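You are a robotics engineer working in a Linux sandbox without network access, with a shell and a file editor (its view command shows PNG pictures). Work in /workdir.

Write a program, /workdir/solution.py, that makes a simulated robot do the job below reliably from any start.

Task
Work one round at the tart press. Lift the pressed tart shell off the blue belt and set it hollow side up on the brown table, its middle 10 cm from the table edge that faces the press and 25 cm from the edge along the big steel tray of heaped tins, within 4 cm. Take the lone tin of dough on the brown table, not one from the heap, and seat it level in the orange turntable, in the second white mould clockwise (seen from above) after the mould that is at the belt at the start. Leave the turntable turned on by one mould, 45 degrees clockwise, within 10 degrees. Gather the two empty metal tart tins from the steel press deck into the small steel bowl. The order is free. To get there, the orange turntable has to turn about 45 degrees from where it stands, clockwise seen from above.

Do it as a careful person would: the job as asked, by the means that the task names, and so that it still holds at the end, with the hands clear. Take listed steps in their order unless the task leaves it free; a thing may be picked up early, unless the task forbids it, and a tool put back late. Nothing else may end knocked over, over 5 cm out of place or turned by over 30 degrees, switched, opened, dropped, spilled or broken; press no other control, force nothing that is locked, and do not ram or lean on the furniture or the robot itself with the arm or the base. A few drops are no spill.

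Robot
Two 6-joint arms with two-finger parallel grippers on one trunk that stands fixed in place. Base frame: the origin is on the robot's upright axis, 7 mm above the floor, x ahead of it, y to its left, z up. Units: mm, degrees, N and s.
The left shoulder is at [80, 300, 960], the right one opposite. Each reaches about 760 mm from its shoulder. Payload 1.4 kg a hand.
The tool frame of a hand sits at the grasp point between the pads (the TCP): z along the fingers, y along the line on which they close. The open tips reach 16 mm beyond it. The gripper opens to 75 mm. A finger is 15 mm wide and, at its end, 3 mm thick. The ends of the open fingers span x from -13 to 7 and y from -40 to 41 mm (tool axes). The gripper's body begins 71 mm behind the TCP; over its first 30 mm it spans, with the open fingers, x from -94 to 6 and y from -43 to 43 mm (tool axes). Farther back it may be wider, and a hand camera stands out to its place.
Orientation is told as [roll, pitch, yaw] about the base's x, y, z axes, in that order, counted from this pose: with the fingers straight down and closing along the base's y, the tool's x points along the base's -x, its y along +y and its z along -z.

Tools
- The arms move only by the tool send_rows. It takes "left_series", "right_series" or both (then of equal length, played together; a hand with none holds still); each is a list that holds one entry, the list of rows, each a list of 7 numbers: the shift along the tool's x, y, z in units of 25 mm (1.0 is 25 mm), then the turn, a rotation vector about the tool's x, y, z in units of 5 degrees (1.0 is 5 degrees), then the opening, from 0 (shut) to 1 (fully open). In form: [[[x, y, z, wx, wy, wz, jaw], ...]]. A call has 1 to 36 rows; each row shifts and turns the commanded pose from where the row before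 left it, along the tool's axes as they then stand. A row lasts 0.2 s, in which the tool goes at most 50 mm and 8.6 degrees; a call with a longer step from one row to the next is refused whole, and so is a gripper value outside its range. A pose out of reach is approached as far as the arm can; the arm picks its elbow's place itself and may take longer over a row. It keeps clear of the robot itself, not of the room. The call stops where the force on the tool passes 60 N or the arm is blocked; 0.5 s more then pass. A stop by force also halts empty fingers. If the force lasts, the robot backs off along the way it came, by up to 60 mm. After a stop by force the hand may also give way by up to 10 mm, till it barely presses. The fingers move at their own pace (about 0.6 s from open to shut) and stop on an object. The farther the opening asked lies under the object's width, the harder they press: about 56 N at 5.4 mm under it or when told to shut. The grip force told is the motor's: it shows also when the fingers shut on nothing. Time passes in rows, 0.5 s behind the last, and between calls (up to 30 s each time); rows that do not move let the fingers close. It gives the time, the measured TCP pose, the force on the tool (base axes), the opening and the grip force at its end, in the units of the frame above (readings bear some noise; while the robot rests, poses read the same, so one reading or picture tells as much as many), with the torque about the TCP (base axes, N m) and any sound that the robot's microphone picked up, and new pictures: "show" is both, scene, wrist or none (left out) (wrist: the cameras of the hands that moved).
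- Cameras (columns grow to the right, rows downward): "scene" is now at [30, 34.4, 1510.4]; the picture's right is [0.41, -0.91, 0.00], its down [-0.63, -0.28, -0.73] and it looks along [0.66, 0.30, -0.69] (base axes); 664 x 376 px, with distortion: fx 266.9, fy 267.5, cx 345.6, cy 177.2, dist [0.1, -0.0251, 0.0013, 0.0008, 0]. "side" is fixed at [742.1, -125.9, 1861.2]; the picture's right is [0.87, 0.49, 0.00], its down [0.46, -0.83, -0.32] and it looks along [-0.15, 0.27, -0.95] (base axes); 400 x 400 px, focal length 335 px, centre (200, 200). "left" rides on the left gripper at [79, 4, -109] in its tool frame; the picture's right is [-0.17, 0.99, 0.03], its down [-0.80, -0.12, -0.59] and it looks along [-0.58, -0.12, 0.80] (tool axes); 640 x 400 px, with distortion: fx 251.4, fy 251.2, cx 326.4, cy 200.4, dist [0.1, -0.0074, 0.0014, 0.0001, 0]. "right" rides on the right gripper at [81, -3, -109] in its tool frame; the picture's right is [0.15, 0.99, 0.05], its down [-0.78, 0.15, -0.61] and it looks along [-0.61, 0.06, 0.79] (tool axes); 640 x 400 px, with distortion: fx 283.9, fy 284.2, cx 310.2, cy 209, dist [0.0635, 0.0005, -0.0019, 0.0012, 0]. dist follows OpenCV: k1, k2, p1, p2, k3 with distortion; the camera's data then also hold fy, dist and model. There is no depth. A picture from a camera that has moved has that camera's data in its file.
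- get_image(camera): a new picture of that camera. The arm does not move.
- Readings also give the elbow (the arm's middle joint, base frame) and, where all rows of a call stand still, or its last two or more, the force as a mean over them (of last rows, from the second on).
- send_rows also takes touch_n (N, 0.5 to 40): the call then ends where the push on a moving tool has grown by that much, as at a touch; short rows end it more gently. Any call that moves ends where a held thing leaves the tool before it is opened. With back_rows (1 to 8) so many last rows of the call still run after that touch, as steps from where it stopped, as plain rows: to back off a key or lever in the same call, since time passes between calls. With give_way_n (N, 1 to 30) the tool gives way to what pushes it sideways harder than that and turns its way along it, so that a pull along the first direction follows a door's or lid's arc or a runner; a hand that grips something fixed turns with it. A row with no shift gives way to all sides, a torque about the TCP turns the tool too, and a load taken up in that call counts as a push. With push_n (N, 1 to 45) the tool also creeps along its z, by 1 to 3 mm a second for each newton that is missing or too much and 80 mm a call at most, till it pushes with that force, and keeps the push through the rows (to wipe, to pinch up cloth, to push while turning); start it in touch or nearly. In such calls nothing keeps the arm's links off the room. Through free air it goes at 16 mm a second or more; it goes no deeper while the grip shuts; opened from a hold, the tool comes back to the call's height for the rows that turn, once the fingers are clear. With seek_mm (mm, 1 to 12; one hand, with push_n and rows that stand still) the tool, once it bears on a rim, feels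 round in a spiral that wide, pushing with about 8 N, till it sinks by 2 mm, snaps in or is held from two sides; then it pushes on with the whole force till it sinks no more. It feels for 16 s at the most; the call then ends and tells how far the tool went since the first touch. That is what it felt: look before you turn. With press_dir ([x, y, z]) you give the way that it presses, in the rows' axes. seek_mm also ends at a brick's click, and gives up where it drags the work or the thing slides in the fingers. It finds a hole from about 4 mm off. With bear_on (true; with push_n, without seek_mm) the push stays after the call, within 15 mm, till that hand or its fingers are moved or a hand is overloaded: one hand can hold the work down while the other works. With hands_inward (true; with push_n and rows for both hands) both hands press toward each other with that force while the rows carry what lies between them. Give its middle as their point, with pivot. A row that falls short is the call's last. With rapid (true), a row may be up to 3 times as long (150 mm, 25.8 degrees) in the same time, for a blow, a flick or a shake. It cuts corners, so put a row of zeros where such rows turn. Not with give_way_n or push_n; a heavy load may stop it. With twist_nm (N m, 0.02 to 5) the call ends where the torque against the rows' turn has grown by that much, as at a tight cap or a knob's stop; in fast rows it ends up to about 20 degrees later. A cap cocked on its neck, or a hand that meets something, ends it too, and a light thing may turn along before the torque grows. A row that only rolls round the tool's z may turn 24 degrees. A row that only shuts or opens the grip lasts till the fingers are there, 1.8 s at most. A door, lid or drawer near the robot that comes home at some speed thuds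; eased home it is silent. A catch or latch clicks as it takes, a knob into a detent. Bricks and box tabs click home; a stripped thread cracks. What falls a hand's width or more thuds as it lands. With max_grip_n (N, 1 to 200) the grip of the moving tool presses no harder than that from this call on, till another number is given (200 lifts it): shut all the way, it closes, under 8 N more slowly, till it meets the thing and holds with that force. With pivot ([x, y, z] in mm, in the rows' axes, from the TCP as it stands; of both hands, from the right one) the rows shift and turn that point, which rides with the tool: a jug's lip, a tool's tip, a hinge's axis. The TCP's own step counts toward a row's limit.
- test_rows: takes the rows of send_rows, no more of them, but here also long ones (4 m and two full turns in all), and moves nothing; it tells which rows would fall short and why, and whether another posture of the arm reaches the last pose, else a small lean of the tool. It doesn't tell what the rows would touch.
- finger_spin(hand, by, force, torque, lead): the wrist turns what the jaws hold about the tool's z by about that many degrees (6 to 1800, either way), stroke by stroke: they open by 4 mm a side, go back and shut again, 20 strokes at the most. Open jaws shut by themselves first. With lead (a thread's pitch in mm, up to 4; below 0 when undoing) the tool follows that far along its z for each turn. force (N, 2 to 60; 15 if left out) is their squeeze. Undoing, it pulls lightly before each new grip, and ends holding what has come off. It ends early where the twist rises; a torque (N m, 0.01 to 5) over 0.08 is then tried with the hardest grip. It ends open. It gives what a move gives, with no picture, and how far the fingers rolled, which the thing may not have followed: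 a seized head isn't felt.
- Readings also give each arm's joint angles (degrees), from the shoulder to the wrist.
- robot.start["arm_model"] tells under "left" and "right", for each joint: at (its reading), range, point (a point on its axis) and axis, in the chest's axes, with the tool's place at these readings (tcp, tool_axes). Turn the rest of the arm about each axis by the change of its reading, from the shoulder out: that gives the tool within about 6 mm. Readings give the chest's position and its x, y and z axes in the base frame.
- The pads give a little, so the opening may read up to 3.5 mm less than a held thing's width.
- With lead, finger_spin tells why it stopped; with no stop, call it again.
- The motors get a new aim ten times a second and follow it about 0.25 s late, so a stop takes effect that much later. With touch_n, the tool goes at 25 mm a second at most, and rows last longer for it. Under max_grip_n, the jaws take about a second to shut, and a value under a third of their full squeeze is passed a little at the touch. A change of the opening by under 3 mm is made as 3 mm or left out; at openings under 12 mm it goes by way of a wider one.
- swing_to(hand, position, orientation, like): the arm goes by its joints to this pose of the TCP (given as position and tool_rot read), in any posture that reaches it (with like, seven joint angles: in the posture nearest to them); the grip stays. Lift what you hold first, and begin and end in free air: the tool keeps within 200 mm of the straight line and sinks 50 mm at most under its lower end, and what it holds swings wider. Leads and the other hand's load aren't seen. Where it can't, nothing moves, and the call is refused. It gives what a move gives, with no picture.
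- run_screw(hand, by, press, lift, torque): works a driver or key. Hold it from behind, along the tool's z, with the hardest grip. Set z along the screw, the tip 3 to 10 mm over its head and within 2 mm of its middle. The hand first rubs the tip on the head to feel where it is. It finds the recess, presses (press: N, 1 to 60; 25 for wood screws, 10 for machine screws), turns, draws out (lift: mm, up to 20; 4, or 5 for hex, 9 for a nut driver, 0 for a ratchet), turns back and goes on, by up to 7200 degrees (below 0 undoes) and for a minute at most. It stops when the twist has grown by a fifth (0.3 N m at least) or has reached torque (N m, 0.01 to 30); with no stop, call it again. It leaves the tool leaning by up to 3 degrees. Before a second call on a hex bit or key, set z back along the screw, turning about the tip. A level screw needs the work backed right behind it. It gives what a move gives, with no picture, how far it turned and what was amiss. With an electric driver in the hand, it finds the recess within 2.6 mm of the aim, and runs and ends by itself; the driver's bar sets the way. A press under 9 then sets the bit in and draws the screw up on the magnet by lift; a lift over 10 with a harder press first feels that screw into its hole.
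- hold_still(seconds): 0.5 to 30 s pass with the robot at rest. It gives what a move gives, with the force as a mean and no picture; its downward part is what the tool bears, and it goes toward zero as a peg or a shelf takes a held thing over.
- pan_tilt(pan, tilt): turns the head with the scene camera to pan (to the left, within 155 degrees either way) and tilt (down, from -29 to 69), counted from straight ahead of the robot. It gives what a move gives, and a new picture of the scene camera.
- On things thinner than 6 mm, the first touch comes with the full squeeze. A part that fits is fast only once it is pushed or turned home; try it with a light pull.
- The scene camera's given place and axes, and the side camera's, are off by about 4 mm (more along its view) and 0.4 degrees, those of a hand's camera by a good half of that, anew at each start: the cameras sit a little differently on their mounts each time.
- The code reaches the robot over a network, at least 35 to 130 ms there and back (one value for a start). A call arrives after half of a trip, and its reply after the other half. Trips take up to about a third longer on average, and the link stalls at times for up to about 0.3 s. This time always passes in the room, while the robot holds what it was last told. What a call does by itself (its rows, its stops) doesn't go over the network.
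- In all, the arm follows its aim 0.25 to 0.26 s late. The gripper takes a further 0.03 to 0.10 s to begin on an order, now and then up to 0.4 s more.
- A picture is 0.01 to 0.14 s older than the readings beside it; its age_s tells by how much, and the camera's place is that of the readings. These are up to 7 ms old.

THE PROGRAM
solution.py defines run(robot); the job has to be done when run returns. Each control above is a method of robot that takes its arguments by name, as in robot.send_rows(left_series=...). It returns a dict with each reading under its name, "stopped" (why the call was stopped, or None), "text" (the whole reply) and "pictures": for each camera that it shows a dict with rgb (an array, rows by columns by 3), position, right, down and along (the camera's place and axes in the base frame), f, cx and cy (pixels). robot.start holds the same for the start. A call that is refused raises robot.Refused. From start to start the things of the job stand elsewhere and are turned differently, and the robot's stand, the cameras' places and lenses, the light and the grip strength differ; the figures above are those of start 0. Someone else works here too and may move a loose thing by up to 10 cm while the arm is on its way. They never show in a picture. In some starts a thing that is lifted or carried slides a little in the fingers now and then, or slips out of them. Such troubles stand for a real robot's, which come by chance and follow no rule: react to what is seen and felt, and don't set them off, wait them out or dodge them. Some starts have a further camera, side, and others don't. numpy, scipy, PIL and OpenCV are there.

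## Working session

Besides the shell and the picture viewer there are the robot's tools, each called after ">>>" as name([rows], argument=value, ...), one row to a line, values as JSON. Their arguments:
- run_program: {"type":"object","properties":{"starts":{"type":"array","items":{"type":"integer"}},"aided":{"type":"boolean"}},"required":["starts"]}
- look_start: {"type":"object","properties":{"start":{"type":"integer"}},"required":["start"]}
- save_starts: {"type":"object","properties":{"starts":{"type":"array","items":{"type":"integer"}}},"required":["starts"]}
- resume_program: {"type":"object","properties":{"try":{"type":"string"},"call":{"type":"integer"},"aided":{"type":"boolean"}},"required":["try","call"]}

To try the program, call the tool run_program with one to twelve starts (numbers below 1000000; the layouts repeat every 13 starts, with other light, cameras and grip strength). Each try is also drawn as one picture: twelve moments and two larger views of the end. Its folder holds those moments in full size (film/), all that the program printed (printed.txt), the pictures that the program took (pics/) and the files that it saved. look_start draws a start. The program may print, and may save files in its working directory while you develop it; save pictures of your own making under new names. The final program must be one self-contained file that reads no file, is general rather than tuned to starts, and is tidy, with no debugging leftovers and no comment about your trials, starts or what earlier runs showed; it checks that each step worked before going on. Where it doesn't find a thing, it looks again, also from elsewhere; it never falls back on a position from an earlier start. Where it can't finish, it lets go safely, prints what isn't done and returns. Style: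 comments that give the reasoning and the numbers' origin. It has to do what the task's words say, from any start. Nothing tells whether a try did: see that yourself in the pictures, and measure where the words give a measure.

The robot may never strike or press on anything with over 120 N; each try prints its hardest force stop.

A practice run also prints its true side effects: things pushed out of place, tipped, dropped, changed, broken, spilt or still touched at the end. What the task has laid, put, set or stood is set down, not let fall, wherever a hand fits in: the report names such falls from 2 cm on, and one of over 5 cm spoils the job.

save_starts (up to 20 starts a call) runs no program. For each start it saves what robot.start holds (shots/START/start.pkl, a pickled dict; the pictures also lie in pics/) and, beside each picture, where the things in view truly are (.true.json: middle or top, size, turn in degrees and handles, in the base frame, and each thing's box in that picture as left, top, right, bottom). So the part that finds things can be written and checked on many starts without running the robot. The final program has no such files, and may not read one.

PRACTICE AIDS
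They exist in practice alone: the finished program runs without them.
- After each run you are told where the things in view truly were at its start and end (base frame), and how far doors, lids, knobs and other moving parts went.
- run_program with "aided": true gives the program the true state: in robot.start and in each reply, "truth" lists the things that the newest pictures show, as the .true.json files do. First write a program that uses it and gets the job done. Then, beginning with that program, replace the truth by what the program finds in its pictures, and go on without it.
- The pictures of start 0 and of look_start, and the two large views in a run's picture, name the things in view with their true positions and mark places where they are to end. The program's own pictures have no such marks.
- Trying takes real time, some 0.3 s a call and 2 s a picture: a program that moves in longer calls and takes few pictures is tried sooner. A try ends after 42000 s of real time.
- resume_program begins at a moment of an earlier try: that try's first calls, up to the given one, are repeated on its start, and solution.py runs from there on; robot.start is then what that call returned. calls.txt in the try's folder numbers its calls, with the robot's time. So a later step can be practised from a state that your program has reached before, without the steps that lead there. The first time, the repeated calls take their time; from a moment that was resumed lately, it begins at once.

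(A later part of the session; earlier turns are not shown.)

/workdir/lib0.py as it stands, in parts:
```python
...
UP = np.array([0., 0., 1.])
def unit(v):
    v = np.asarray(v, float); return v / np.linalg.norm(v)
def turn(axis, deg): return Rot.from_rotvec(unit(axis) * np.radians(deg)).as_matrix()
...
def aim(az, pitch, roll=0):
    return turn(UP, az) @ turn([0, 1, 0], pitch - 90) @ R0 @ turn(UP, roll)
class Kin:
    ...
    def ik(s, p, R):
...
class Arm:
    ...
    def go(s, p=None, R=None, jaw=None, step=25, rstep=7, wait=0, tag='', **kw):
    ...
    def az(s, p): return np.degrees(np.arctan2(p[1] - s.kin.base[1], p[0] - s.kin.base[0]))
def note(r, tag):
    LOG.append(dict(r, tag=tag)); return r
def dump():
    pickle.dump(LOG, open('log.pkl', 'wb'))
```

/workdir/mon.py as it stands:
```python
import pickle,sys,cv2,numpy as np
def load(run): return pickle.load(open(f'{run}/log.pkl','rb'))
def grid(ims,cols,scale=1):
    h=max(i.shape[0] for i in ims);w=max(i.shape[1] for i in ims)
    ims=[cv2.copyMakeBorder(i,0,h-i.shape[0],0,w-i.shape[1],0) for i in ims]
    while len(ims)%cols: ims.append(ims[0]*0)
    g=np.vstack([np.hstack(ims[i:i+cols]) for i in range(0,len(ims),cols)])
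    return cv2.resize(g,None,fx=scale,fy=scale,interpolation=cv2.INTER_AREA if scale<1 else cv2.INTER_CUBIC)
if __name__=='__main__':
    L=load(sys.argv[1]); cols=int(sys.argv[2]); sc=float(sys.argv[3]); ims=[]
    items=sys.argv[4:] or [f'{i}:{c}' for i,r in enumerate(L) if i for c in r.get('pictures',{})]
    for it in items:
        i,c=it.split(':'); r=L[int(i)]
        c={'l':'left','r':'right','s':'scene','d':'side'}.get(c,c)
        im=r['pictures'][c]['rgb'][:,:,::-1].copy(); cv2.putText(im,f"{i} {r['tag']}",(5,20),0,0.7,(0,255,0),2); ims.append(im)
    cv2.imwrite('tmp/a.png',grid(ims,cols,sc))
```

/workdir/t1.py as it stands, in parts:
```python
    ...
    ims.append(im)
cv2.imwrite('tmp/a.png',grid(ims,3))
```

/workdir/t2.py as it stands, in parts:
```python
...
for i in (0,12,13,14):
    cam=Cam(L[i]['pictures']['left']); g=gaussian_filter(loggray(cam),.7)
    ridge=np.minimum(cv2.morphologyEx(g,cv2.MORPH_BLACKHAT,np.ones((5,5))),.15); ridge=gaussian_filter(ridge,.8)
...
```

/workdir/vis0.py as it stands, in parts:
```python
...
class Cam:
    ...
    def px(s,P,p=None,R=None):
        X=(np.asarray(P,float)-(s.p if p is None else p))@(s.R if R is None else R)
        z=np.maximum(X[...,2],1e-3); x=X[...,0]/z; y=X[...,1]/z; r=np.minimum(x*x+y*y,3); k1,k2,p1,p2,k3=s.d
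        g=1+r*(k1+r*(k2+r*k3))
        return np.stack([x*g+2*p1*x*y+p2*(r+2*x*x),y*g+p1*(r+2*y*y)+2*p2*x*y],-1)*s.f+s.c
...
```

```bash
cd /workdir; cat >> vis0.py <<'E'
import json,glob,pickle
def truth(k):
    seen={}
    for f in glob.glob(f'shots/{k}/pics/*.true.json'):
        for t in json.load(open(f))['things']: seen[(t['name'],tuple(t.get('centre',t.get('top'))))]=t
    return list(seen.values())
def frame(things):
    g=lambda n:[np.array(t.get('centre',t.get('top'))) for t in things if t['name']==n]
    T=g('orange turntable')[0]; tb=g('brown table')[0]
    a=np.degrees(np.arctan2(*(tb-T)[1::-1]))+23.95
    return np.array([T[0],T[1],tb[2]]),Rot.from_euler('z',a,degrees=True).as_matrix()
def topview(cam,O,A,z,box=(-300,800,-560,300),s=1.):
    u,v=np.meshgrid(np.arange(box[0],box[1],s),np.arange(box[3],box[2],-s))
    uv=cam.px(O+np.stack([u,v,0*u+z],-1)@A.T).astype(np.float32)
    return cv2.remap(cam.rgb[:,:,::-1],uv[...,0],uv[...,1],cv2.INTER_CUBIC)
E
cat > t3.py <<'E'
from vis0 import *; from mon import *
ims=[]
for z in (0,57):
    st=[]
    for k in (0,1,2,3,4,5,6,7,8,9,10,14,15,16,18,19):
        s=pickle.load(open(f'shots/{k}/start.pkl','rb')); O,A=frame(truth(k))
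        st.append(topview(Cam(s['pictures']['side']),O,A,z,(-300,700,-560,300)))
    im=np.clip(np.median(st,0)*1.3,0,255).astype(np.uint8)
    for u in range(-300,700,100):
        for v in range(-500,301,100):
            cv2.drawMarker(im,(u+300,300-v),(0,255,0),0,8,1)
            if v==-500: cv2.putText(im,str(u),(u+300,300-v+20),0,.4,(0,255,0))
            if u==-300: cv2.putText(im,str(v),(u+305,300-v),0,.4,(0,255,0))
    ims.append(im)
cv2.imwrite('tmp/a.png',grid(ims,2))
E
python3 t3.py
```

```text
(no output)
```

View /workdir/tmp/a.png

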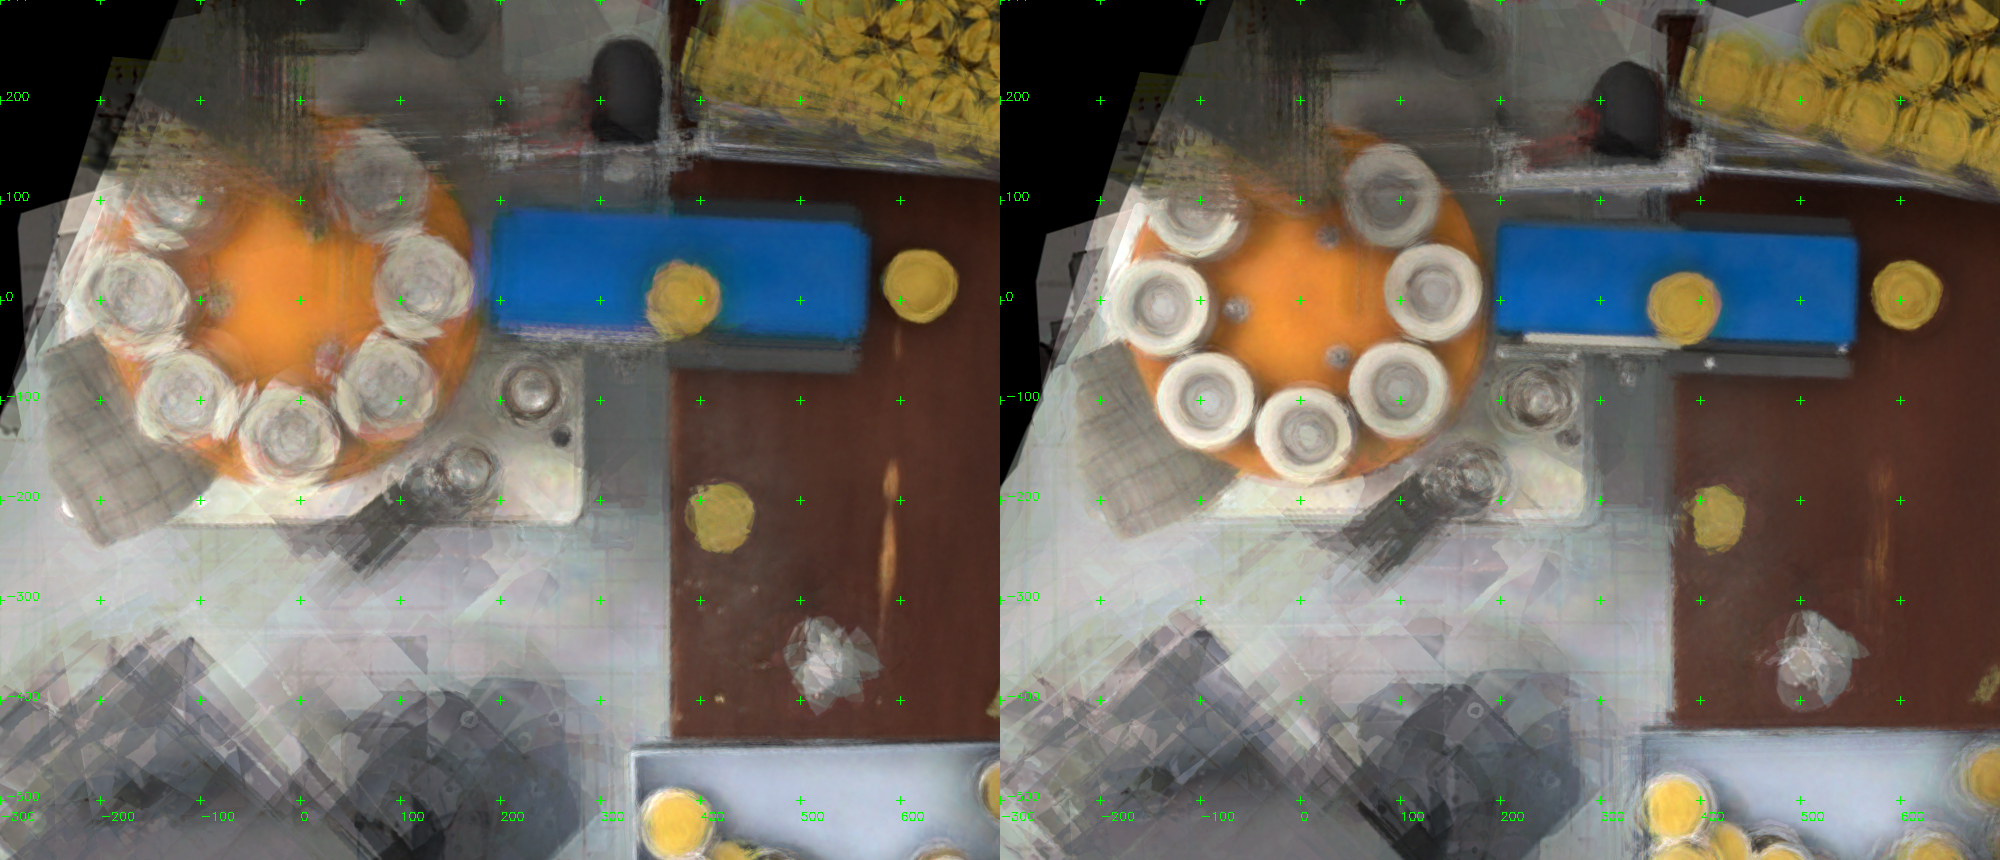

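```bash
cd /workdir
cat > e2.py <<'E'
def run(robot):
    try: main(robot)
    finally: dump()
def steep(A,p,roll=0,daz=0,top=85,slack=4):
    for pitch in range(top,10,-2):
        R=aim(A.az(p)+daz,pitch,roll); q,s=A.kin.ik(np.array(p,float),R)
        if s>slack and q[3]<84: return R
    return R
def main(robot):
    note(robot.start,'start')
    things=robot.start['truth']
    g=lambda n:[np.array(t.get('centre',t.get('top'))) for t in things if t['name']==n]
    T=g('orange turntable')[0]; tb=g('brown table')[0]
    A=turn(UP,np.degrees(np.arctan2(*(tb-T)[1::-1]))+23.95); O=np.array([T[0],T[1],tb[2]])
    W=lambda u,v,z:O+A@np.array([u,v,z],float)
    L=Arm(robot,'left'); Rr=Arm(robot,'right')
    L.go(L.cp+[0,0,110],steep(L,L.cp+[0,0,110]))
    Rr.go(Rr.cp+[0,0,150],steep(Rr,Rr.cp+[0,0,150]))
    def polar(az,r,z): return np.array([60+r*np.cos(np.radians(az)),300+r*np.sin(np.radians(az)),z])
    a0=L.az(L.cp); a1=min(L.az(T)+70,140)
    for a in np.linspace(a0,a1,3): L.go(polar(a,250,1030),aim(a,80),step=40,rstep=8.5)
    L.go(show='wrist',tag='park')
    c=W(250,-130,0); note(robot.pan_tilt(pan=float(np.degrees(np.arctan2(c[1],c[0]))),tilt=48),'head1')
    for a in np.linspace(a1,L.az(T),3)[1:]: L.go(polar(a,250,1030),aim(a,80),step=40,rstep=8.5)
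    def view(H,p,tag,back=0,**kw):
        p=p-back*unit([*(p-H.kin.base)[:2],0])
        H.go(p,steep(H,p,**kw),show='wrist',tag=tag,step=40,rstep=8.5)
    view(L,W(8,-135,190),'m1',top=80)
    view(L,W(8,-135,190),'m2',top=70,roll=70)
    view(L,W(8,-135,190),'m3',top=70,roll=-70)
    view(L,W(8,-170,170),'m4',top=60,daz=25)
    view(L,W(8,-150,120),'m5',top=48)
    view(L,W(160,-180,130),'t1')
    view(L,W(140,-190,70),'t2',roll=-80,top=65)
    view(L,W(200,-130,110),'t3',roll=-80,top=65)
    view(L,W(200,-130,130),'t4',roll=70,top=65)
    view(L,W(200,-130,130),'t5',top=65)
    dough=[p for p in g('tin of dough') if (A.T@(p-O))[1]>-420][0]; shell=g('tart shell')[0]; bowl=g('small steel bowl')[0]
    view(L,dough+[0,0,170],'d1',back=110)
    view(L,dough+[0,0,95],'d2',back=25)
    view(L,dough+[0,0,65],'d3',back=15)
    L.go(L.cp+[0,0,100],steep(L,L.cp+[0,0,100]))
    view(L,shell+[0,0,120],'s1',back=140)
    view(L,shell+[0,0,80],'s2',back=80,roll=-90)
    view(L,shell+[0,0,55],'s3',back=60,roll=-90)
    L.go(L.cp+[-30,0,50],steep(L,L.cp+[-30,0,50],roll=-90))
    view(L,bowl+[0,0,130],'b1',back=80,roll=-60)
    view(L,bowl+[0,0,130],'b2',back=80,roll=40)
    p=W(100,-250,200); L.go(p,steep(L,p),step=40,rstep=8.5)
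    if np.linalg.norm((bowl-Rr.kin.base)[:2])<720:
        view(Rr,W(380,-380,240),'r1',back=60)
        view(Rr,W(380,-380,200),'r2',roll=70)
        view(Rr,W(380,-380,200),'r3',roll=-70)
        view(Rr,bowl+[0,0,130],'r4',back=40,roll=-50)
        view(Rr,W(250,-380,220),'r5',top=60,daz=25)
        view(Rr,W(250,-380,220),'r6',top=60,daz=-25)
E
cat lib0.py e2.py > solution.py
```

```text
(no output)
```

>>> run_program(starts=[0,1,2,5,7,8,11,12], aided=true)

```text
start 0: the program ran to its end; ended at 65 s after 36 calls; force stops 0; side effects: none; picture: runs/003_start0/film.png
truly, at the start (base frame, mm): tart shell middle [767.0, 242.0, 859.0], turned -144.0 degrees; brown table top [718.0, -60.0, 793.0], turned -138.0 degrees; tin of dough middle [645.0, 74.0, 801.0], turned -23.0 degrees; front mould top [428.0, 435.0, 851.0], turned -138.0 degrees; orange turntable middle [523.0, 531.0, 834.0], turned to -0.0 degrees (shut 0.0, open 360.0); browned tart tin middle [484.0, 299.0, 800.0], turned 138.0 degrees; small steel bowl middle [590.0, -85.0, 824.0], turned -45.0 degrees; browned tart tin middle [600.0, 309.0, 800.0], turned -139.0 degrees; tin of dough middle [430.0, -332.0, 849.0], turned -56.0 degrees; tin of dough middle [381.0, -267.0, 841.0], turned -106.0 degrees; tin of dough middle [396.0, -274.0, 816.0], turned 4.0 degrees; tin of dough middle [358.0, -328.0, 826.0], turned 87.0 degrees; tin of dough middle [437.0, -345.0, 835.0], turned 85.0 degrees; tin of dough middle [439.0, -317.0, 820.0], turned 151.0 degrees; tin of dough middle [367.0, -318.0, 806.0], turned -145.0 degrees; tin of dough middle [441.0, -320.0, 806.0], turned -128.0 degrees
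truly, at the end (base frame, mm): tart shell middle [767.0, 242.0, 859.0], turned -144.0 degrees; brown table top [718.0, -60.0, 793.0], turned -138.0 degrees; tin of dough middle [645.0, 74.0, 801.0], turned -23.0 degrees; front mould top [428.0, 435.0, 851.0], turned -138.0 degrees; orange turntable middle [523.0, 531.0, 834.0], turned to -0.0 degrees (shut 0.0, open 360.0); browned tart tin middle [484.0, 299.0, 800.0], turned 138.0 degrees; small steel bowl middle [590.0, -85.0, 824.0], turned -45.0 degrees; browned tart tin middle [600.0, 309.0, 800.0], turned -139.0 degrees; dough crumb middle [510.0, -48.0, 796.0], turned -108.0 degrees; tin of dough middle [392.0, -99.0, 806.0], turned 46.0 degrees; tin of dough middle [287.0, -189.0, 835.0], turned 172.0 degrees; tin of dough middle [285.0, -183.0, 820.0], turned 90.0 degrees; tin of dough middle [282.0, -180.0, 806.0], turned -87.0 degrees; tin of dough middle [385.0, -105.0, 792.0], turned 168.0 degrees; tin of dough middle [351.0, -150.0, 812.0], turned 165.0 degrees; tin of dough middle [394.0, -171.0, 819.0], turned 54.0 degrees
truly, parts that move: orange turntable turns from 0 (shut) to 360 (open) degrees: -0 at the start, -0 to -0 on the way, -0 at the end; third ejector pin slides from 0 (shut) to 14 (open) mm: -0 at the start, -0 to -0 on the way, -0 at the end; fourth ejector pin slides from 0 (shut) to 14 (open) mm: -0 at the start, -0 to -0 on the way, -0 at the end; second ejector pin slides from 0 (shut) to 14 (open) mm: -0 at the start, -0 to -0 on the way, -0 at the end; first ejector pin slides from 0 (shut) to 14 (open) mm: -0 at the start, -0 to -0 on the way, -0 at the end
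.3 424.3 913. ] err [-1.2 -0.9 -1.7] [-0.1  0.3  0.1] F [6.2 0.7 0.5] w 75.0 0.1 
15 t1 l t 26.5 cmd [497.2 291.6 923. ] err [-0.5  2.3 -0.4] [ 0.3 -0.1  0.3] F [-11.6   1.   -2.8] w 75.0 0.0 
16 t2 l t 29.1 cmd [476.3 299.7 863. ] err [ 0.5 -2.1 -3.4] [-0.3  0.6 -0.7] F [ 4.3 -0.3 -0.2] w 75.0 0.1 
17 t3 l t 30.4 cmd [561.1 295.5 903. ] err [-2.2  1.7  3.2] [-0.1 -0.6 -0.1] F [-8.8 -0.2 -2. ] w 75.0 0.0 
18 t4 l t 34.6 cmd [561.1 295.5 923. ] err [-1.1  0.7 -5.9] [-0.4  0.8  0.2] F [ 8.  -0.1 -0.4] w 75.0 0.2 
19 t5 l t 37.1 cmd [561.1 295.5 923. ] err [ 0.6 -0.9  4. ] [ 0.2 -0.5 -0.5] F [ 4.7 -0.8  1.7] w 75.0 0.1 
20 d1 l t 38.8 cmd [542.4 113.6 971. ] err [1.3 3.6 2.4] [-0.4 -0.7  0.4] F [-11.1   4.4  -4.4] w 75.0 0.1 
21 d2 l t 40.0 cmd [621.7  83.  896. ] err [-0.6  2.   1.3] [0.1 0.3 0.1] F [-0.1 -0.3  0.9] w 75.0 0.1 
22 d3 l t 40.8 cmd [631.   79.4 866. ] err [-2.1  2.4  4.7] [-0.   0.2  0.1] F [-3.5  1.6  0.5] w 75.0 0.1 
23  l t 42.2 cmd [631.   79.4 966. ] err [ -0.6  -0.4 -10.3] [0.4 1.  0.1] F [ 1.3 -1.  -2.4] w 75.0 0.1 
24 s1 l t 43.9 cmd [627.5 253.5 979. ] err [-0.9 -0.2  9.7] [-0.4 -1.4  0.1] F [ 1.4 -0.2  1.2] w 75.0 0.1 
25 s2 l t 46.7 cmd [687.3 248.6 939. ] err [-0.9  1.5 -6.9] [ 0.3  0.7 -0.1] F [-5.9 -0.3 -2.4] w 75.0 0.1 
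26 s3 l t 47.5 cmd [707.2 246.9 914. ] err [-0.2  1.   5. ] [ 0.2 -0.7 -0. ] F [ 8.6  0.  -0.1] w 75.0 0.1 
27  l t 48.7 cmd [677.2 246.9 964. ] err [  1.6   1.8 -11.4] [0.1 0.7 0.2] F [ 0.9 -0.2 -2.3] w 75.0 0.1 
28 b1 l t 51.3 cmd [525.3 -38.  954. ] err [-0.1  1.3  3.9] [-0.6 -0.5  0.2] F [-0.5 -0.1 -0.1] w 75.0 0.0 
29 b2 l t 52.8 cmd [525.3 -38.  954. ] err [-0.2  3.1  4.5] [-29.7  22.1  62.9] F [-0.5  0.9 -0.3] w 75.0 0.1 
30  l t 55.4 cmd [405. 289. 993.] err [-221.4 -269.6   -6.3] [-28.6  21.4  62.5] F [ 3.4 -1.1  0.5] w 75.0 0.0 
31 r1 r t 57.4 cmd [ 447.1  -39.3 1033. ] err [0.  1.7 1.7] [ 0.5 -0.3 -0.2] F [-9.2 -6.  -6. ] w 75.0 0.1 
32 r2 r t 59.9 cmd [496.8  -5.8 993. ] err [-1.2  1.8 -5.6] [-0.6  0.5  0.5] F [10.8  5.4  3.3] w 75.0 0.0 
33 r3 r t 61.0 cmd [496.8  -5.8 993. ] err [-1.1 -0.3  3.9] [  39.1   25.8 -120.2] F [-6.2 -3.1 -2.2] w 75.0 0.0 
34 r4 r t 62.4 cmd [ 552.9 -100.   954. ] err [-147.5  129.9  -23.4] [  37.9   25.6 -120.2] F [6.8 5.2 0.6] w 75.0 0.1 
35 r5 r t 64.2 cmd [ 409.5   90.5 1013. ] err [147.6 -93.9  11.1] [  32.6   31.3 -119.5] F [-5.2 -1.3 -1.5] w 75.0 0.0 
36 r6 r t 65.0 cmd [ 409.5   90.5 1013. ] err [146.9 -94.3  10.8] [ 37.6  12.8 -72.6] F [-3.8 -1.3 -1. ] w 75.0 0.0

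start 1: the program crashed; ended at 0 s after 1 calls; force stops 0; side effects: none; picture: runs/003_start1/film.png
truly, at the start (base frame, mm): tart shell middle [743.0, 334.0, 869.0], turned -131.0 degrees; brown table top [712.0, 25.0, 804.0], turned -133.0 degrees; tin of dough middle [628.0, 155.0, 811.0], turned -166.0 degrees; front mould top [385.0, 496.0, 861.0], turned -133.0 degrees; orange turntable middle [472.0, 599.0, 844.0], turned to -0.0 degrees (shut 0.0, open 360.0); browned tart tin middle [439.0, 370.0, 810.0], turned -151.0 degrees; small steel bowl middle [596.0, -38.0, 834.0], turned 71.0 degrees; browned tart tin middle [576.0, 372.0, 810.0], turned -58.0 degrees; tin of dough middle [445.0, -268.0, 860.0], turned -52.0 degrees; tin of dough middle [373.0, -269.0, 836.0], turned 92.0 degrees; tin of dough middle [446.0, -341.0, 858.0], turned 70.0 degrees; tin of dough middle [454.0, -281.0, 845.0], turned 90.0 degrees; tin of dough middle [403.0, -353.0, 834.0], turned 61.0 degrees; tin of dough middle [406.0, -340.0, 816.0], turned 60.0 degrees; tin of dough middle [382.0, -259.0, 816.0], turned -140.0 degrees; tin of dough middle [330.0, -315.0, 831.0], turned 140.0 degrees
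truly, at the end (base frame, mm): tart shell middle [743.0, 334.0, 869.0], turned -131.0 degrees; brown table top [712.0, 25.0, 804.0], turned -133.0 degrees; tin of dough middle [628.0, 155.0, 811.0], turned -166.0 degrees; front mould top [385.0, 496.0, 861.0], turned -133.0 degrees; orange turntable middle [472.0, 599.0, 844.0], turned to -0.0 degrees (shut 0.0, open 360.0); browned tart tin middle [439.0, 370.0, 810.0], turned -151.0 degrees; small steel bowl middle [596.0, -38.0, 834.0], turned 71.0 degrees; browned tart tin middle [576.0, 372.0, 810.0], turned -58.0 degrees; tin of dough middle [445.0, -268.0, 860.0], turned -52.0 degrees; tin of dough middle [373.0, -269.0, 836.0], turned 92.0 degrees; tin of dough middle [446.0, -341.0, 858.0], turned 70.0 degrees; tin of dough middle [454.0, -281.0, 845.0], turned 90.0 degrees; tin of dough middle [403.0, -353.0, 834.0], turned 61.0 degrees; tin of dough middle [406.0, -340.0, 816.0], turned 60.0 degrees; tin of dough middle [382.0, -259.0, 816.0], turned -140.0 degrees; tin of dough middle [330.0, -315.0, 831.0], turned 140.0 degrees
truly, parts that move: orange turntable turns from 0 (shut) to 360 (open) degrees: -0 at the start, -0 to -0 on the way, -0 at the end
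Traceback (most recent call last):
  File "solution.py", line 79, in run
    try: main(robot)
         ~~~~^^^^^^^
  File "solution.py", line 94, in main
    L.go(L.cp+[0,0,110],steep(L,L.cp+[0,0,110]))
    ~~~~^^^^^^^^^^^^^^^^^^^^^^^^^^^^^^^^^^^^^^^^
  File "solution.py", line 67, in go
    r = s.robot.send_rows(**{s.side + '_series': [rows]}, **kw)
Refused: 1.0013333333333332 is not a number from 0 to 1

start 2: the program ran to its end; ended at 64 s after 36 calls; force stops 0; side effects: none; picture: runs/003_start2/film.png
truly, at the start (base frame, mm): tart shell middle [718.0, 375.0, 859.0], turned -134.0 degrees; brown table top [705.0, 82.0, 795.0], turned -129.0 degrees; tin of dough middle [633.0, 218.0, 802.0], turned -10.0 degrees; front mould top [341.0, 524.0, 852.0], turned -129.0 degrees; orange turntable middle [419.0, 634.0, 835.0], turned to -0.0 degrees (shut 0.0, open 360.0); browned tart tin middle [443.0, 394.0, 801.0], turned -129.0 degrees; small steel bowl middle [582.0, 94.0, 825.0], turned 61.0 degrees; browned tart tin middle [541.0, 416.0, 801.0], turned -54.0 degrees; tin of dough middle [429.0, -321.0, 825.0], turned 65.0 degrees; tin of dough middle [353.0, -288.0, 821.0], turned 145.0 degrees; tin of dough middle [471.0, -305.0, 849.0], turned 75.0 degrees; tin of dough middle [431.0, -308.0, 807.0], turned 64.0 degrees; tin of dough middle [392.0, -240.0, 827.0], turned 96.0 degrees; checked cloth middle [197.0, 645.0, 794.0], its own corners [[164.0, 718.0, 736.0], [105.0, 569.0, 781.0], [263.0, 550.0, 796.0], [281.0, 733.0, 798.0]], 87% lying open; tin of dough middle [354.0, -289.0, 807.0], turned -128.0 degrees; dough crumb middle [255.0, 672.0, 835.0], turned -29.0 degrees
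truly, at the end (base frame, mm): tart shell middle [718.0, 375.0, 859.0], turned -134.0 degrees; brown table top [705.0, 82.0, 795.0], turned -129.0 degrees; tin of dough middle [633.0, 218.0, 802.0], turned -10.0 degrees; front mould top [341.0, 524.0, 852.0], turned -129.0 degrees; orange turntable middle [419.0, 634.0, 835.0], turned to -0.0 degrees (shut 0.0, open 360.0); browned tart tin middle [443.0, 394.0, 801.0], turned -129.0 degrees; small steel bowl middle [582.0, 94.0, 825.0], turned 61.0 degrees; browned tart tin middle [541.0, 416.0, 801.0], turned -54.0 degrees; slotted guard door middle [457.0, 693.0, 994.0], turned to 0.0 degrees (shut 0.0, open 110.0); press ram middle [498.0, 744.0, 992.0], slid to -0.0 (shut 0.0, open 74.0); third ejector pin middle [341.0, 524.0, 840.0], slid to -0.0 (shut 0.0, open 14.0); second ejector pin middle [441.0, 501.0, 840.0], slid to -0.0 (shut 0.0, open 14.0); sweep arm middle [557.0, 645.0, 888.0], slid to 0.0 (shut 0.0, open 130.0); fourth ejector pin middle [286.0, 612.0, 840.0], slid to -0.0 (shut 0.0, open 14.0); first ejector pin middle [529.0, 555.0, 840.0], slid to -0.0 (shut 0.0, open 14.0); fifth ejector pin middle [310.0, 712.0, 840.0], slid to -0.0 (shut 0.0, open 14.0)
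truly, parts that move: orange turntable turns from 0 (shut) to 360 (open) degrees: -0 at the start, -0 to -0 on the way, -0 at the end; fourth ejector pin slides from 0 (shut) to 14 (open) mm: -0 at the start, -0 to -0 on the way, -0 at the end; fifth ejector pin slides from 0 (shut) to 14 (open) mm: -0 at the start, -0 to -0 on the way, -0 at the end; third ejector pin slides from 0 (shut) to 14 (open) mm: -0 at the start, -0 to -0 on the way, -0 at the end; second ejector pin slides from 0 (shut) to 14 (open) mm: -0 at the start, -0 to -0 on the way, -0 at the end; first ejector pin slides from 0 (shut) to 14 (open) mm: -0 at the start, -0 to -0 on the way, -0 at the end; slotted guard door turns from 0 (shut) to 110 (open) degrees: 0 at the start, 0 to 0 on the way, 0 at the end; press ram slides from 0 (shut) to 74 (open) mm: -0 at the start, -0 to -0 on the way, -0 at the end
915. ] err [ 2.4 -0.8  1.4] [-0.1  0.2  0.5] F [3.9 1.  0.7] w 75.0 0.0 
15 t1 l t 25.8 cmd [431.5 393.5 925. ] err [0.2 0.  3.7] [ 0.5 -0.7  0.5] F [-9.2 -2.1 -1.5] w 75.0 0.1 
16 t2 l t 28.4 cmd [409.6 398.2 865. ] err [ 1.5 -2.  -1.4] [-0.4  0.  -0.4] F [ 4.1  2.5 -0.1] w 75.0 0.1 
17 t3 l t 29.7 cmd [494.  407.5 905. ] err [ 1.  -0.5  4.1] [ 0.1 -0.7  0. ] F [-7.5 -2.1 -2. ] w 75.0 0.0 
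18 t4 l t 33.9 cmd [494.  407.5 925. ] err [ 1.6  1.8 -2.6] [-0.5  0.1  0.4] F [5.9 0.6 0.7] w 75.0 0.0 
19 t5 l t 36.2 cmd [494.  407.5 925. ] err [ 1.6 -0.3  4.3] [ 0.6 -0.6 -0.2] F [-3.7 -1.1  0.3] w 75.0 0.0 
20 d1 l t 37.8 cmd [524.1 233.6 972. ] err [-0.1  3.1  6.9] [-0.  -0.9  0.5] F [-10.4   1.2  -4. ] w 75.0 0.0 
21 d2 l t 39.0 cmd [608.3 221.5 897. ] err [1.5 3.1 4.5] [ 0.  -0.4  0.3] F [11.1 -2.   0.4] w 75.0 0.0 
22 d3 l t 39.7 cmd [618.2 220.1 867. ] err [ 1.9  2.5 10. ] [-0.  -0.9  0.2] F [-5.6 -0.6  0.7] w 75.0 0.2 
23  l t 41.1 cmd [618.2 220.1 967. ] err [ 0.3  1.3 -5.7] [0.2 0.5 0.2] F [-5.5  1.9 -2.9] w 75.0 0.1 
24 s1 l t 42.5 cmd [578.9 359.2 979. ] err [-1.2 -1.5  0.3] [0.2 0.  0.1] F [-8.3 -0.3 -4.7] w 75.0 0.1 
25 s2 l t 44.0 cmd [638.5 366.  939. ] err [-35.1  -3.7  28.7] [ 21.9   0.7 -47.3] F [-4.2 -1.3  1.1] w 75.0 0.1 
26 s3 l t 44.8 cmd [658.4 368.2 914. ] err [-37.2 -10.4  17.5] [ 21.    2.  -47.5] F [-2.8 -0.7 -1.5] w 75.0 0.0 
27  l t 46.0 cmd [628.4 368.2 964. ] err [-31.5  -6.3  25.1] [ 21.3   0.6 -47.2] F [ 2.6 -0.2  1.2] w 75.0 0.1 
28 b1 l t 48.1 cmd [507.6 123.4 955. ] err [-171.6  178.3  -32.9] [ 20.6   1.4 -46.8] F [ 5.1 -1.7  0.9] w 75.0 0.0 
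29 b2 l t 51.0 cmd [507.6 123.4 955. ] err [-169.   176.6  -33.1] [ 21.5   1.1 -46.6] F [ 3.9 -1.6  1.7] w 75.0 0.1 
30  l t 53.6 cmd [340.9 376.3 995. ] err [ 58.5 185.   72.9] [ 21.8   0.8 -47.1] F [-7.4 -4.3 -5.3] w 75.0 0.1 
31 r1 r t 56.1 cmd [ 435.    58.4 1035. ] err [-2.7 -3.5  6.6] [ 0.5 -0.2 -0.2] F [-7.1 -8.  -4.8] w 75.0 0.2 
32 r2 r t 58.5 cmd [478.3  99.9 995. ] err [-1.1 -1.1 -5.5] [-1.1  0.3  0.4] F [-4.2 -2.8 -2.2] w 75.0 0.1 
33 r3 r t 60.4 cmd [478.3  99.9 995. ] err [-4.6 -5.4 -2.8] [ 40.2  37.3 -82.8] F [2.  1.8 0.4] w 75.0 0.1 
34 r4 r t 61.8 cmd [550.1  69.9 955. ] err [-105.6    8.3  -51.5] [ 38.6  37.5 -82.5] F [7.7 5.3 1.4] w 75.0 0.1 
35 r5 r t 63.5 cmd [ 376.8  181.1 1015. ] err [165.6 -33.9  71.9] [ 39.3  37.2 -81.7] F [-0.3  0.1  0.5] w 75.0 0.0 
36 r6 r t 64.3 cmd [ 376.8  181.1 1015. ] err [167.2 -34.6  53. ] [ 45.8  16.6 -36.5] F [ 3.5  2.6 -0.4] w 75.0 0.1

start 5: the program crashed; ended at 0 s after 1 calls; force stops 0; side effects: none; picture: runs/003_start5/film.png
truly, at the start (base frame, mm): tart shell middle [429.0, 750.0, 860.0], turned -89.0 degrees; brown table top [604.0, 506.0, 795.0], turned -91.0 degrees; tin of dough middle [473.0, 530.0, 803.0], turned 53.0 degrees; front mould top [45.0, 631.0, 853.0], turned -91.0 degrees; orange turntable middle [40.0, 766.0, 836.0], turned to -0.0 degrees (shut 0.0, open 360.0); browned tart tin middle [191.0, 576.0, 802.0], turned 96.0 degrees; small steel bowl middle [536.0, 401.0, 826.0], turned -111.0 degrees; browned tart tin middle [274.0, 674.0, 802.0], turned -33.0 degrees; dough crumb middle [109.0, 615.0, 835.0], turned -91.0 degrees; second ejector pin middle [139.0, 674.0, 841.0], slid to -0.0 (shut 0.0, open 14.0); third ejector pin middle [45.0, 631.0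, 841.0], slid to -0.0 (shut 0.0, open 14.0); first ejector pin middle [174.0, 771.0, 841.0], slid to -0.0 (shut 0.0, open 14.0); fourth ejector pin middle [-52.0, 667.0, 841.0], slid to -0.0 (shut 0.0, open 14.0); sweep arm middle [142.0, 859.0, 888.0], slid to 0.0 (shut 0.0, open 130.0); eighth ejector pin middle [131.0, 865.0, 841.0], slid to -0.0 (shut 0.0, open 14.0); slotted guard door middle [33.0, 836.0, 995.0], turned to 0.0 degrees (shut 0.0, open 110.0)
truly, at the end (base frame, mm): tart shell middle [429.0, 750.0, 860.0], turned -89.0 degrees; brown table top [604.0, 506.0, 795.0], turned -91.0 degrees; tin of dough middle [473.0, 530.0, 803.0], turned 53.0 degrees; front mould top [45.0, 631.0, 853.0], turned -91.0 degrees; orange turntable middle [40.0, 766.0, 836.0], turned to -0.0 degrees (shut 0.0, open 360.0); browned tart tin middle [191.0, 576.0, 802.0], turned 96.0 degrees; small steel bowl middle [536.0, 401.0, 826.0], turned -111.0 degrees; browned tart tin middle [274.0, 674.0, 802.0], turned -33.0 degrees; dough crumb middle [109.0, 615.0, 835.0], turned -91.0 degrees; second ejector pin middle [139.0, 674.0, 841.0], slid to -0.0 (shut 0.0, open 14.0); third ejector pin middle [45.0, 631.0, 841.0], slid to -0.0 (shut 0.0, open 14.0); first ejector pin middle [174.0, 771.0, 841.0], slid to -0.0 (shut 0.0, open 14.0); fourth ejector pin middle [-52.0, 667.0, 841.0], slid to -0.0 (shut 0.0, open 14.0); sweep arm middle [142.0, 859.0, 888.0], slid to 0.0 (shut 0.0, open 130.0); eighth ejector pin middle [131.0, 865.0, 841.0], slid to -0.0 (shut 0.0, open 14.0); slotted guard door middle [33.0, 836.0, 995.0], turned to 0.0 degrees (shut 0.0, open 110.0)
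truly, parts that move: orange turntable turns from 0 (shut) to 360 (open) degrees: -0 at the start, -0 to -0 on the way, -0 at the end; second ejector pin slides from 0 (shut) to 14 (open) mm: -0 at the start, -0 to -0 on the way, -0 at the end; third ejector pin slides from 0 (shut) to 14 (open) mm: -0 at the start, -0 to -0 on the way, -0 at the end; first ejector pin slides from 0 (shut) to 14 (open) mm: -0 at the start, -0 to -0 on the way, -0 at the end; fourth ejector pin slides from 0 (shut) to 14 (open) mm: -0 at the start, -0 to -0 on the way, -0 at the end; sweep arm slides from 0 (shut) to 130 (open) mm: 0 at the start, 0 to 0 on the way, 0 at the end; eighth ejector pin slides from 0 (shut) to 14 (open) mm: -0 at the start, -0 to -0 on the way, -0 at the end; slotted guard door turns from 0 (shut) to 110 (open) degrees: 0 at the start, 0 to 0 on the way, 0 at the end
Traceback (most recent call last):
  File "solution.py", line 79, in run
    try: main(robot)
         ~~~~^^^^^^^
  File "solution.py", line 94, in main
    L.go(L.cp+[0,0,110],steep(L,L.cp+[0,0,110]))
    ~~~~^^^^^^^^^^^^^^^^^^^^^^^^^^^^^^^^^^^^^^^^
  File "solution.py", line 67, in go
    r = s.robot.send_rows(**{s.side + '_series': [rows]}, **kw)
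Refused: 1.0013333333333332 is not a number from 0 to 1

start 7: the program crashed; ended at 0 s after 1 calls; force stops 0; side effects: none; picture: runs/003_start7/film.png
truly, at the start (base frame, mm): tart shell middle [806.0, 235.0, 857.0], turned -135.0 degrees; brown table top [763.0, -74.0, 792.0], turned -135.0 degrees; tin of dough middle [692.0, 67.0, 799.0], turned -58.0 degrees; front mould top [450.0, 405.0, 849.0], turned -135.0 degrees; orange turntable middle [540.0, 506.0, 833.0], turned to -0.0 degrees (shut 0.0, open 360.0); browned tart tin middle [537.0, 265.0, 799.0], turned -135.0 degrees; small steel bowl middle [681.0, -99.0, 822.0], turned -53.0 degrees; browned tart tin middle [637.0, 276.0, 799.0], turned -60.0 degrees; tin of dough middle [437.0, -298.0, 840.0], turned -104.0 degrees; tin of dough middle [381.0, -321.0, 825.0], turned 50.0 degrees; tin of dough middle [409.0, -269.0, 819.0], turned -54.0 degrees; tin of dough middle [378.0, -287.0, 804.0], turned -173.0 degrees; tin of dough middle [417.0, -360.0, 824.0], turned 90.0 degrees; tin of dough middle [452.0, -304.0, 815.0], turned 7.0 degrees; tin of dough middle [396.0, -221.0, 827.0], turned 174.0 degrees; tin of dough middle [330.0, -294.0, 809.0], turned 120.0 degrees
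truly, at the end (base frame, mm): tart shell middle [806.0, 235.0, 857.0], turned -135.0 degrees; brown table top [763.0, -74.0, 792.0], turned -135.0 degrees; tin of dough middle [692.0, 67.0, 799.0], turned -58.0 degrees; front mould top [450.0, 405.0, 849.0], turned -135.0 degrees; orange turntable middle [540.0, 506.0, 833.0], turned to -0.0 degrees (shut 0.0, open 360.0); browned tart tin middle [537.0, 265.0, 799.0], turned -135.0 degrees; small steel bowl middle [681.0, -99.0, 822.0], turned -53.0 degrees; browned tart tin middle [637.0, 276.0, 799.0], turned -60.0 degrees; tin of dough middle [437.0, -298.0, 840.0], turned -104.0 degrees; tin of dough middle [381.0, -321.0, 825.0], turned 50.0 degrees; tin of dough middle [409.0, -269.0, 819.0], turned -54.0 degrees; tin of dough middle [378.0, -287.0, 804.0], turned -173.0 degrees; tin of dough middle [417.0, -360.0, 824.0], turned 90.0 degrees; tin of dough middle [452.0, -304.0, 815.0], turned 7.0 degrees; tin of dough middle [396.0, -221.0, 827.0], turned 174.0 degrees; tin of dough middle [330.0, -294.0, 809.0], turned 120.0 degrees
truly, parts that move: orange turntable turns from 0 (shut) to 360 (open) degrees: -0 at the start, -0 to -0 on the way, -0 at the end
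Traceback (most recent call last):
  File "solution.py", line 79, in run
    try: main(robot)
         ~~~~^^^^^^^
  File "solution.py", line 94, in main
    L.go(L.cp+[0,0,110],steep(L,L.cp+[0,0,110]))
    ~~~~^^^^^^^^^^^^^^^^^^^^^^^^^^^^^^^^^^^^^^^^
  File "solution.py", line 67, in go
    r = s.robot.send_rows(**{s.side + '_series': [rows]}, **kw)
Refused: 1.0013333333333332 is not a number from 0 to 1

start 8: the program ran to its end; ended at 65 s after 36 calls; force stops 0; side effects: none; picture: runs/003_start8/film.png
truly, at the start (base frame, mm): tart shell middle [816.0, 228.0, 875.0], turned -146.0 degrees; brown table top [753.0, -81.0, 810.0], turned -139.0 degrees; tin of dough middle [679.0, 54.0, 817.0], turned -83.0 degrees; front mould top [475.0, 420.0, 867.0], turned -139.0 degrees; orange turntable middle [572.0, 514.0, 850.0], turned to -0.0 degrees (shut 0.0, open 360.0); browned tart tin middle [552.0, 273.0, 816.0], turned -139.0 degrees; small steel bowl middle [659.0, -163.0, 840.0], turned 148.0 degrees; browned tart tin middle [653.0, 277.0, 816.0], turned -64.0 degrees; tin of dough middle [354.0, -299.0, 843.0], turned 46.0 degrees; tin of dough middle [305.0, -268.0, 827.0], turned 116.0 degrees; tin of dough middle [282.0, -249.0, 833.0], turned -76.0 degrees; tin of dough middle [294.0, -324.0, 808.0], turned -1.0 degrees; tin of dough middle [353.0, -266.0, 822.0], turned -177.0 degrees; tin of dough middle [340.0, -381.0, 837.0], turned 134.0 degrees; tin of dough middle [387.0, -341.0, 842.0], turned 86.0 degrees; tin of dough middle [340.0, -382.0, 822.0], turned -138.0 degrees
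truly, at the end (base frame, mm): tart shell middle [816.0, 228.0, 875.0], turned -146.0 degrees; brown table top [753.0, -81.0, 810.0], turned -139.0 degrees; tin of dough middle [679.0, 54.0, 817.0], turned -83.0 degrees; front mould top [475.0, 420.0, 867.0], turned -139.0 degrees; orange turntable middle [572.0, 514.0, 850.0], turned to -0.0 degrees (shut 0.0, open 360.0); browned tart tin middle [552.0, 273.0, 816.0], turned -139.0 degrees; small steel bowl middle [659.0, -163.0, 840.0], turned 148.0 degrees; browned tart tin middle [653.0, 277.0, 816.0], turned -64.0 degrees; tin of dough middle [319.0, -201.0, 851.0], turned 170.0 degrees; tin of dough middle [317.0, -194.0, 837.0], turned 89.0 degrees; tin of dough middle [315.0, -191.0, 822.0], turned -88.0 degrees; dough crumb middle [546.0, -65.0, 812.0], turned -109.0 degrees; tin of dough middle [384.0, -163.0, 828.0], turned 164.0 degrees; tin of dough middle [426.0, -112.0, 822.0], turned 45.0 degrees; tin of dough middle [364.0, -164.0, 793.0], turned 31.0 degrees; tin of dough middle [311.0, -214.0, 808.0], turned -135.0 degrees
truly, parts that move: orange turntable turns from 0 (shut) to 360 (open) degrees: -0 at the start, -0 to -0 on the way, -0 at the end; third ejector pin slides from 0 (shut) to 14 (open) mm: -0 at the start, -0 to -0 on the way, -0 at the end; fourth ejector pin slides from 0 (shut) to 14 (open) mm: -0 at the start, -0 to -0 on the way, -0 at the end; second ejector pin slides from 0 (shut) to 14 (open) mm: -0 at the start, -0 to -0 on the way, -0 at the end; first ejector pin slides from 0 (shut) to 14 (open) mm: -0 at the start, -0 to -0 on the way, -0 at the end
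 err [ 0.7 -1.4 -1.9] [-0.   0.4  0.5] F [6.2 1.1 0.3] w 74.9 0.0 
15 t1 l t 25.8 cmd [540.6 275.2 940. ] err [3.3 1.3 4.7] [ 0.2 -1.1  0.7] F [ 5.1 -0.3  1.3] w 74.9 0.2 
16 t2 l t 28.4 cmd [519.9 283.8 880. ] err [-0.  -1.7 -2.1] [-0.   0.5 -0.4] F [6.5 0.8 0.5] w 74.9 0.0 
17 t3 l t 29.5 cmd [604.6 277.7 920. ] err [0.1 1.7 5.4] [-0.  -0.6  0.3] F [-11.1  -0.6  -2.7] w 74.9 0.1 
18 t4 l t 33.7 cmd [604.6 277.7 940. ] err [ 0.2  2.3 -6.1] [-0.5  1.   0.5] F [ 4.7 -1.7  1.1] w 74.9 0.1 
19 t5 l t 36.0 cmd [604.6 277.7 940. ] err [ 1.6 -0.6  7.2] [ 0.3 -0.8 -0.2] F [-9.4 -0.9 -2. ] w 74.9 0.1 
20 d1 l t 37.6 cmd [576.8  94.6 987. ] err [1.6 1.3 9.6] [-0.9 -1.1  0.2] F [-8.2  3.6 -2.8] w 74.9 0.0 
21 d2 l t 39.0 cmd [655.8  63.2 912. ] err [ 0.4 -0.   5.2] [-0.2  0.2  0.2] F [-14.5   6.   -1.7] w 74.9 0.0 
22 d3 l t 39.7 cmd [665.1  59.5 882. ] err [-0.3  0.5  4.6] [-0.1  0.5  0.2] F [-4.7  2.   0.5] w 74.9 0.0 
23  l t 41.1 cmd [665.1  59.5 982. ] err [ 2.   0.6 -5.1] [-0.   0.4  0.1] F [13.1 -5.   2.7] w 74.9 0.0 
24 s1 l t 42.7 cmd [676.6 241.3 995. ] err [ 2.1 -0.4 12.3] [-0.1 -1.5  0. ] F [-12.7   0.8  -3.4] w 74.9 0.1 
25 s2 l t 45.7 cmd [736.4 235.6 955. ] err [ 0.5 -0.5 -6.3] [ 0.1  0.5 -0.1] F [12.3 -0.6  0.6] w 74.9 0.0 
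26 s3 l t 46.5 cmd [756.3 233.7 930. ] err [ 1.1  0.3 16.4] [ 0.1 -1.5  0. ] F [-6.7  0.4  0.8] w 74.9 0.1 
27  l t 47.9 cmd [726.3 233.7 980. ] err [  2.2  -0.6 -10. ] [-0.1  0.6  0.2] F [14.9  0.1  1.2] w 74.9 0.0 
28 b1 l t 50.4 cmd [ 595.7 -114.1  970. ] err [ 3.4  2.5 10.4] [-0.9 -0.4  0.8] F [-12.3   7.9  -2.2] w 74.9 0.0 
29 b2 l t 51.6 cmd [ 595.7 -114.1  970. ] err [ 3.4  2.9 10.5] [-53.9  41.6  48.5] F [-1.8  0.8  0.9] w 74.9 0.2 
30  l t 54.5 cmd [ 448.4  274.8 1010. ] err [-246.4 -266.2  -44. ] [-53.   41.3  49.5] F [ 1.2 -0.6  0.3] w 74.9 0.1 
31 r1 r t 56.7 cmd [ 481.6  -52.4 1050. ] err [ 0.  -1.3  4.5] [ 0.6 -0.3 -0.6] F [-8.4 -5.5 -6.3] w 74.9 0.0 
32 r2 r t 59.0 cmd [ 533.3  -22.  1010. ] err [-1.2  0.8  1.4] [-0.3 -0.1  0.5] F [-8.7 -3.3 -4.3] w 74.9 0.1 
33 r3 r t 60.8 cmd [ 533.3  -22.  1010. ] err [-4.5 -3.6  0.4] [ 44.8  25.6 -91.1] F [-0.8 -1.  -0.7] w 74.9 0.0 
34 r4 r t 62.4 cmd [ 620.  -171.9  970. ] err [-228.1  137.8  -76.8] [ 43.8  25.4 -91.1] F [5.9 2.6 0.9] w 74.9 0.1 
35 r5 r t 64.5 cmd [ 448.2   76.3 1030. ] err [149.5 -70.7  53.2] [ 42.4  26.8 -91.2] F [-7.2 -2.9 -3.3] w 74.9 0.1 
36 r6 r t 65.3 cmd [ 448.2   76.3 1030. ] err [148.7 -71.8  49.9] [ 45.2   6.6 -45. ] F [-3.   0.  -0.4] w 74.9 0.2

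start 11: the simulator could not run this start; take another

start 12: the simulator could not run this start; take another
```

```bash
cd /workdir; python3 -c "
from mon import *
for run,idx in (('003_start0',(29,33)),('003_start2',(25,33)),('003_start8',(29,))):
    L=load('runs/'+run)
    for i in idx:
        r=L[i]; print(run,i,r['stopped'],[l for l in r['text'].split('\n') if not l.startswith(('left_','right_','chest','head','time'))],r[r['cmd'][0]+'_joint angles'])
print([k for k in r])
"
```

```text
003_start0 29 None ["left hand out of reach, approached as far as the arm can: row 4 (row 4: the arm can't take that pose from this posture; short by 1.0 mm and 6.0 degrees)", "left joints allow a turn about the tool's z of: [0.0, -10.0]"] [33.2, 63.3, 0.0, 15.6, 70.8, 88.9, 30.6]
003_start0 33 None ["right hand out of reach, approached as far as the arm can: row 2 (row 2: the arm can't take that pose from this posture; short by 1.0 mm and 5.0 degrees)", "right joints allow a turn about the tool's z of: [60.0, 0.0]"] [29.6, 55.5, 0.0, 20.1, 82.9, 88.5, 55.0]
003_start2 25 None ["left hand out of reach, approached as far as the arm can: row 5 (row 5: the arm can't take that pose from this posture; short by 4.0 mm and 3.0 degrees)", "left joints allow a turn about the tool's z of: [0.0, -10.0]"] [-9.4, 60.7, 0.0, 16.9, 77.2, 89.4, 35.3]
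003_start2 33 None ["right hand out of reach, approached as far as the arm can: row 7 (row 7: the arm can't take that pose from this posture; short by 2.0 mm and 8.0 degrees)", "right joints allow a turn about the tool's z of: [90.0, 0.0]"] [41.2, 58.7, 0.0, 17.7, 69.6, 88.6, 27.3]
003_start8 29 None ['left hand out of reach, approached as far as the arm can: row 3 (row 3: the arm is stretched; short by 1.0 mm and 8.0 degrees)', "left joints allow a turn about the tool's z of: [0.0, -70.0]"] [34.3, 67.5, 0.0, 16.6, 41.3, 87.7, 41.7]
['stopped', 'text', 'time', 'left_position', 'left_tool_rot', 'left_wrist_force', 'left_ft_torque', 'left_grip_width', 'left_grasp_force', 'left_joint angles', 'left_elbow', 'left hand out of reach, approached as far as the arm can', 'right_position', 'right_tool_rot', 'right_wrist_force', 'right_ft_torque', 'right_grip_width', 'right_grasp_force', 'right_joint angles', 'right_elbow', "left joints allow a turn about the tool's z of", 'chest position', 'chest axes', 'head pan, tilt', 'truth', 'pictures', 'tag', 'cmd']
```

```bash
cd /workdir
cat > t4.py <<'E'
from vis0 import *; from mon import *
ims=[]
for k in (2,8):
    L=load(f'runs/003_start{k}')
    for tag in ('m2','t3','t5','d2','s3','r1'):
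        r=[x for x in L if x['tag']==tag][0]; c=list(r['pictures'])[0]
        cam=Cam(r['pictures'][c]); im=cam.rgb[:,:,::-1].copy()
        p=np.array(r[c+'_position']); R=Rot.from_euler('xyz',r[c+'_tool_rot'],degrees=True).as_matrix()@np.diag([-1,1,-1]); w=37.5
        parts=[[(x,s*y,18) for x in (-14,8) for y in (w-2,w+5)]+[(x,s*y,-65) for x in (-95,9) for y in (w-2,w+30)] for s in (1,-1)]+[[(x,y,z) for x in (-95,9) for y in (-70,70) for z in (-110,-62)]]
        for P in parts: cv2.polylines(im,[cv2.convexHull(cam.px(p+np.array(P)@R.T).astype(np.int32))],True,(0,0,255))
        ims.append(im)
cv2.imwrite('tmp/a.png',grid(ims,3))
E
python3 t4.py
```

```text
(no output)
```

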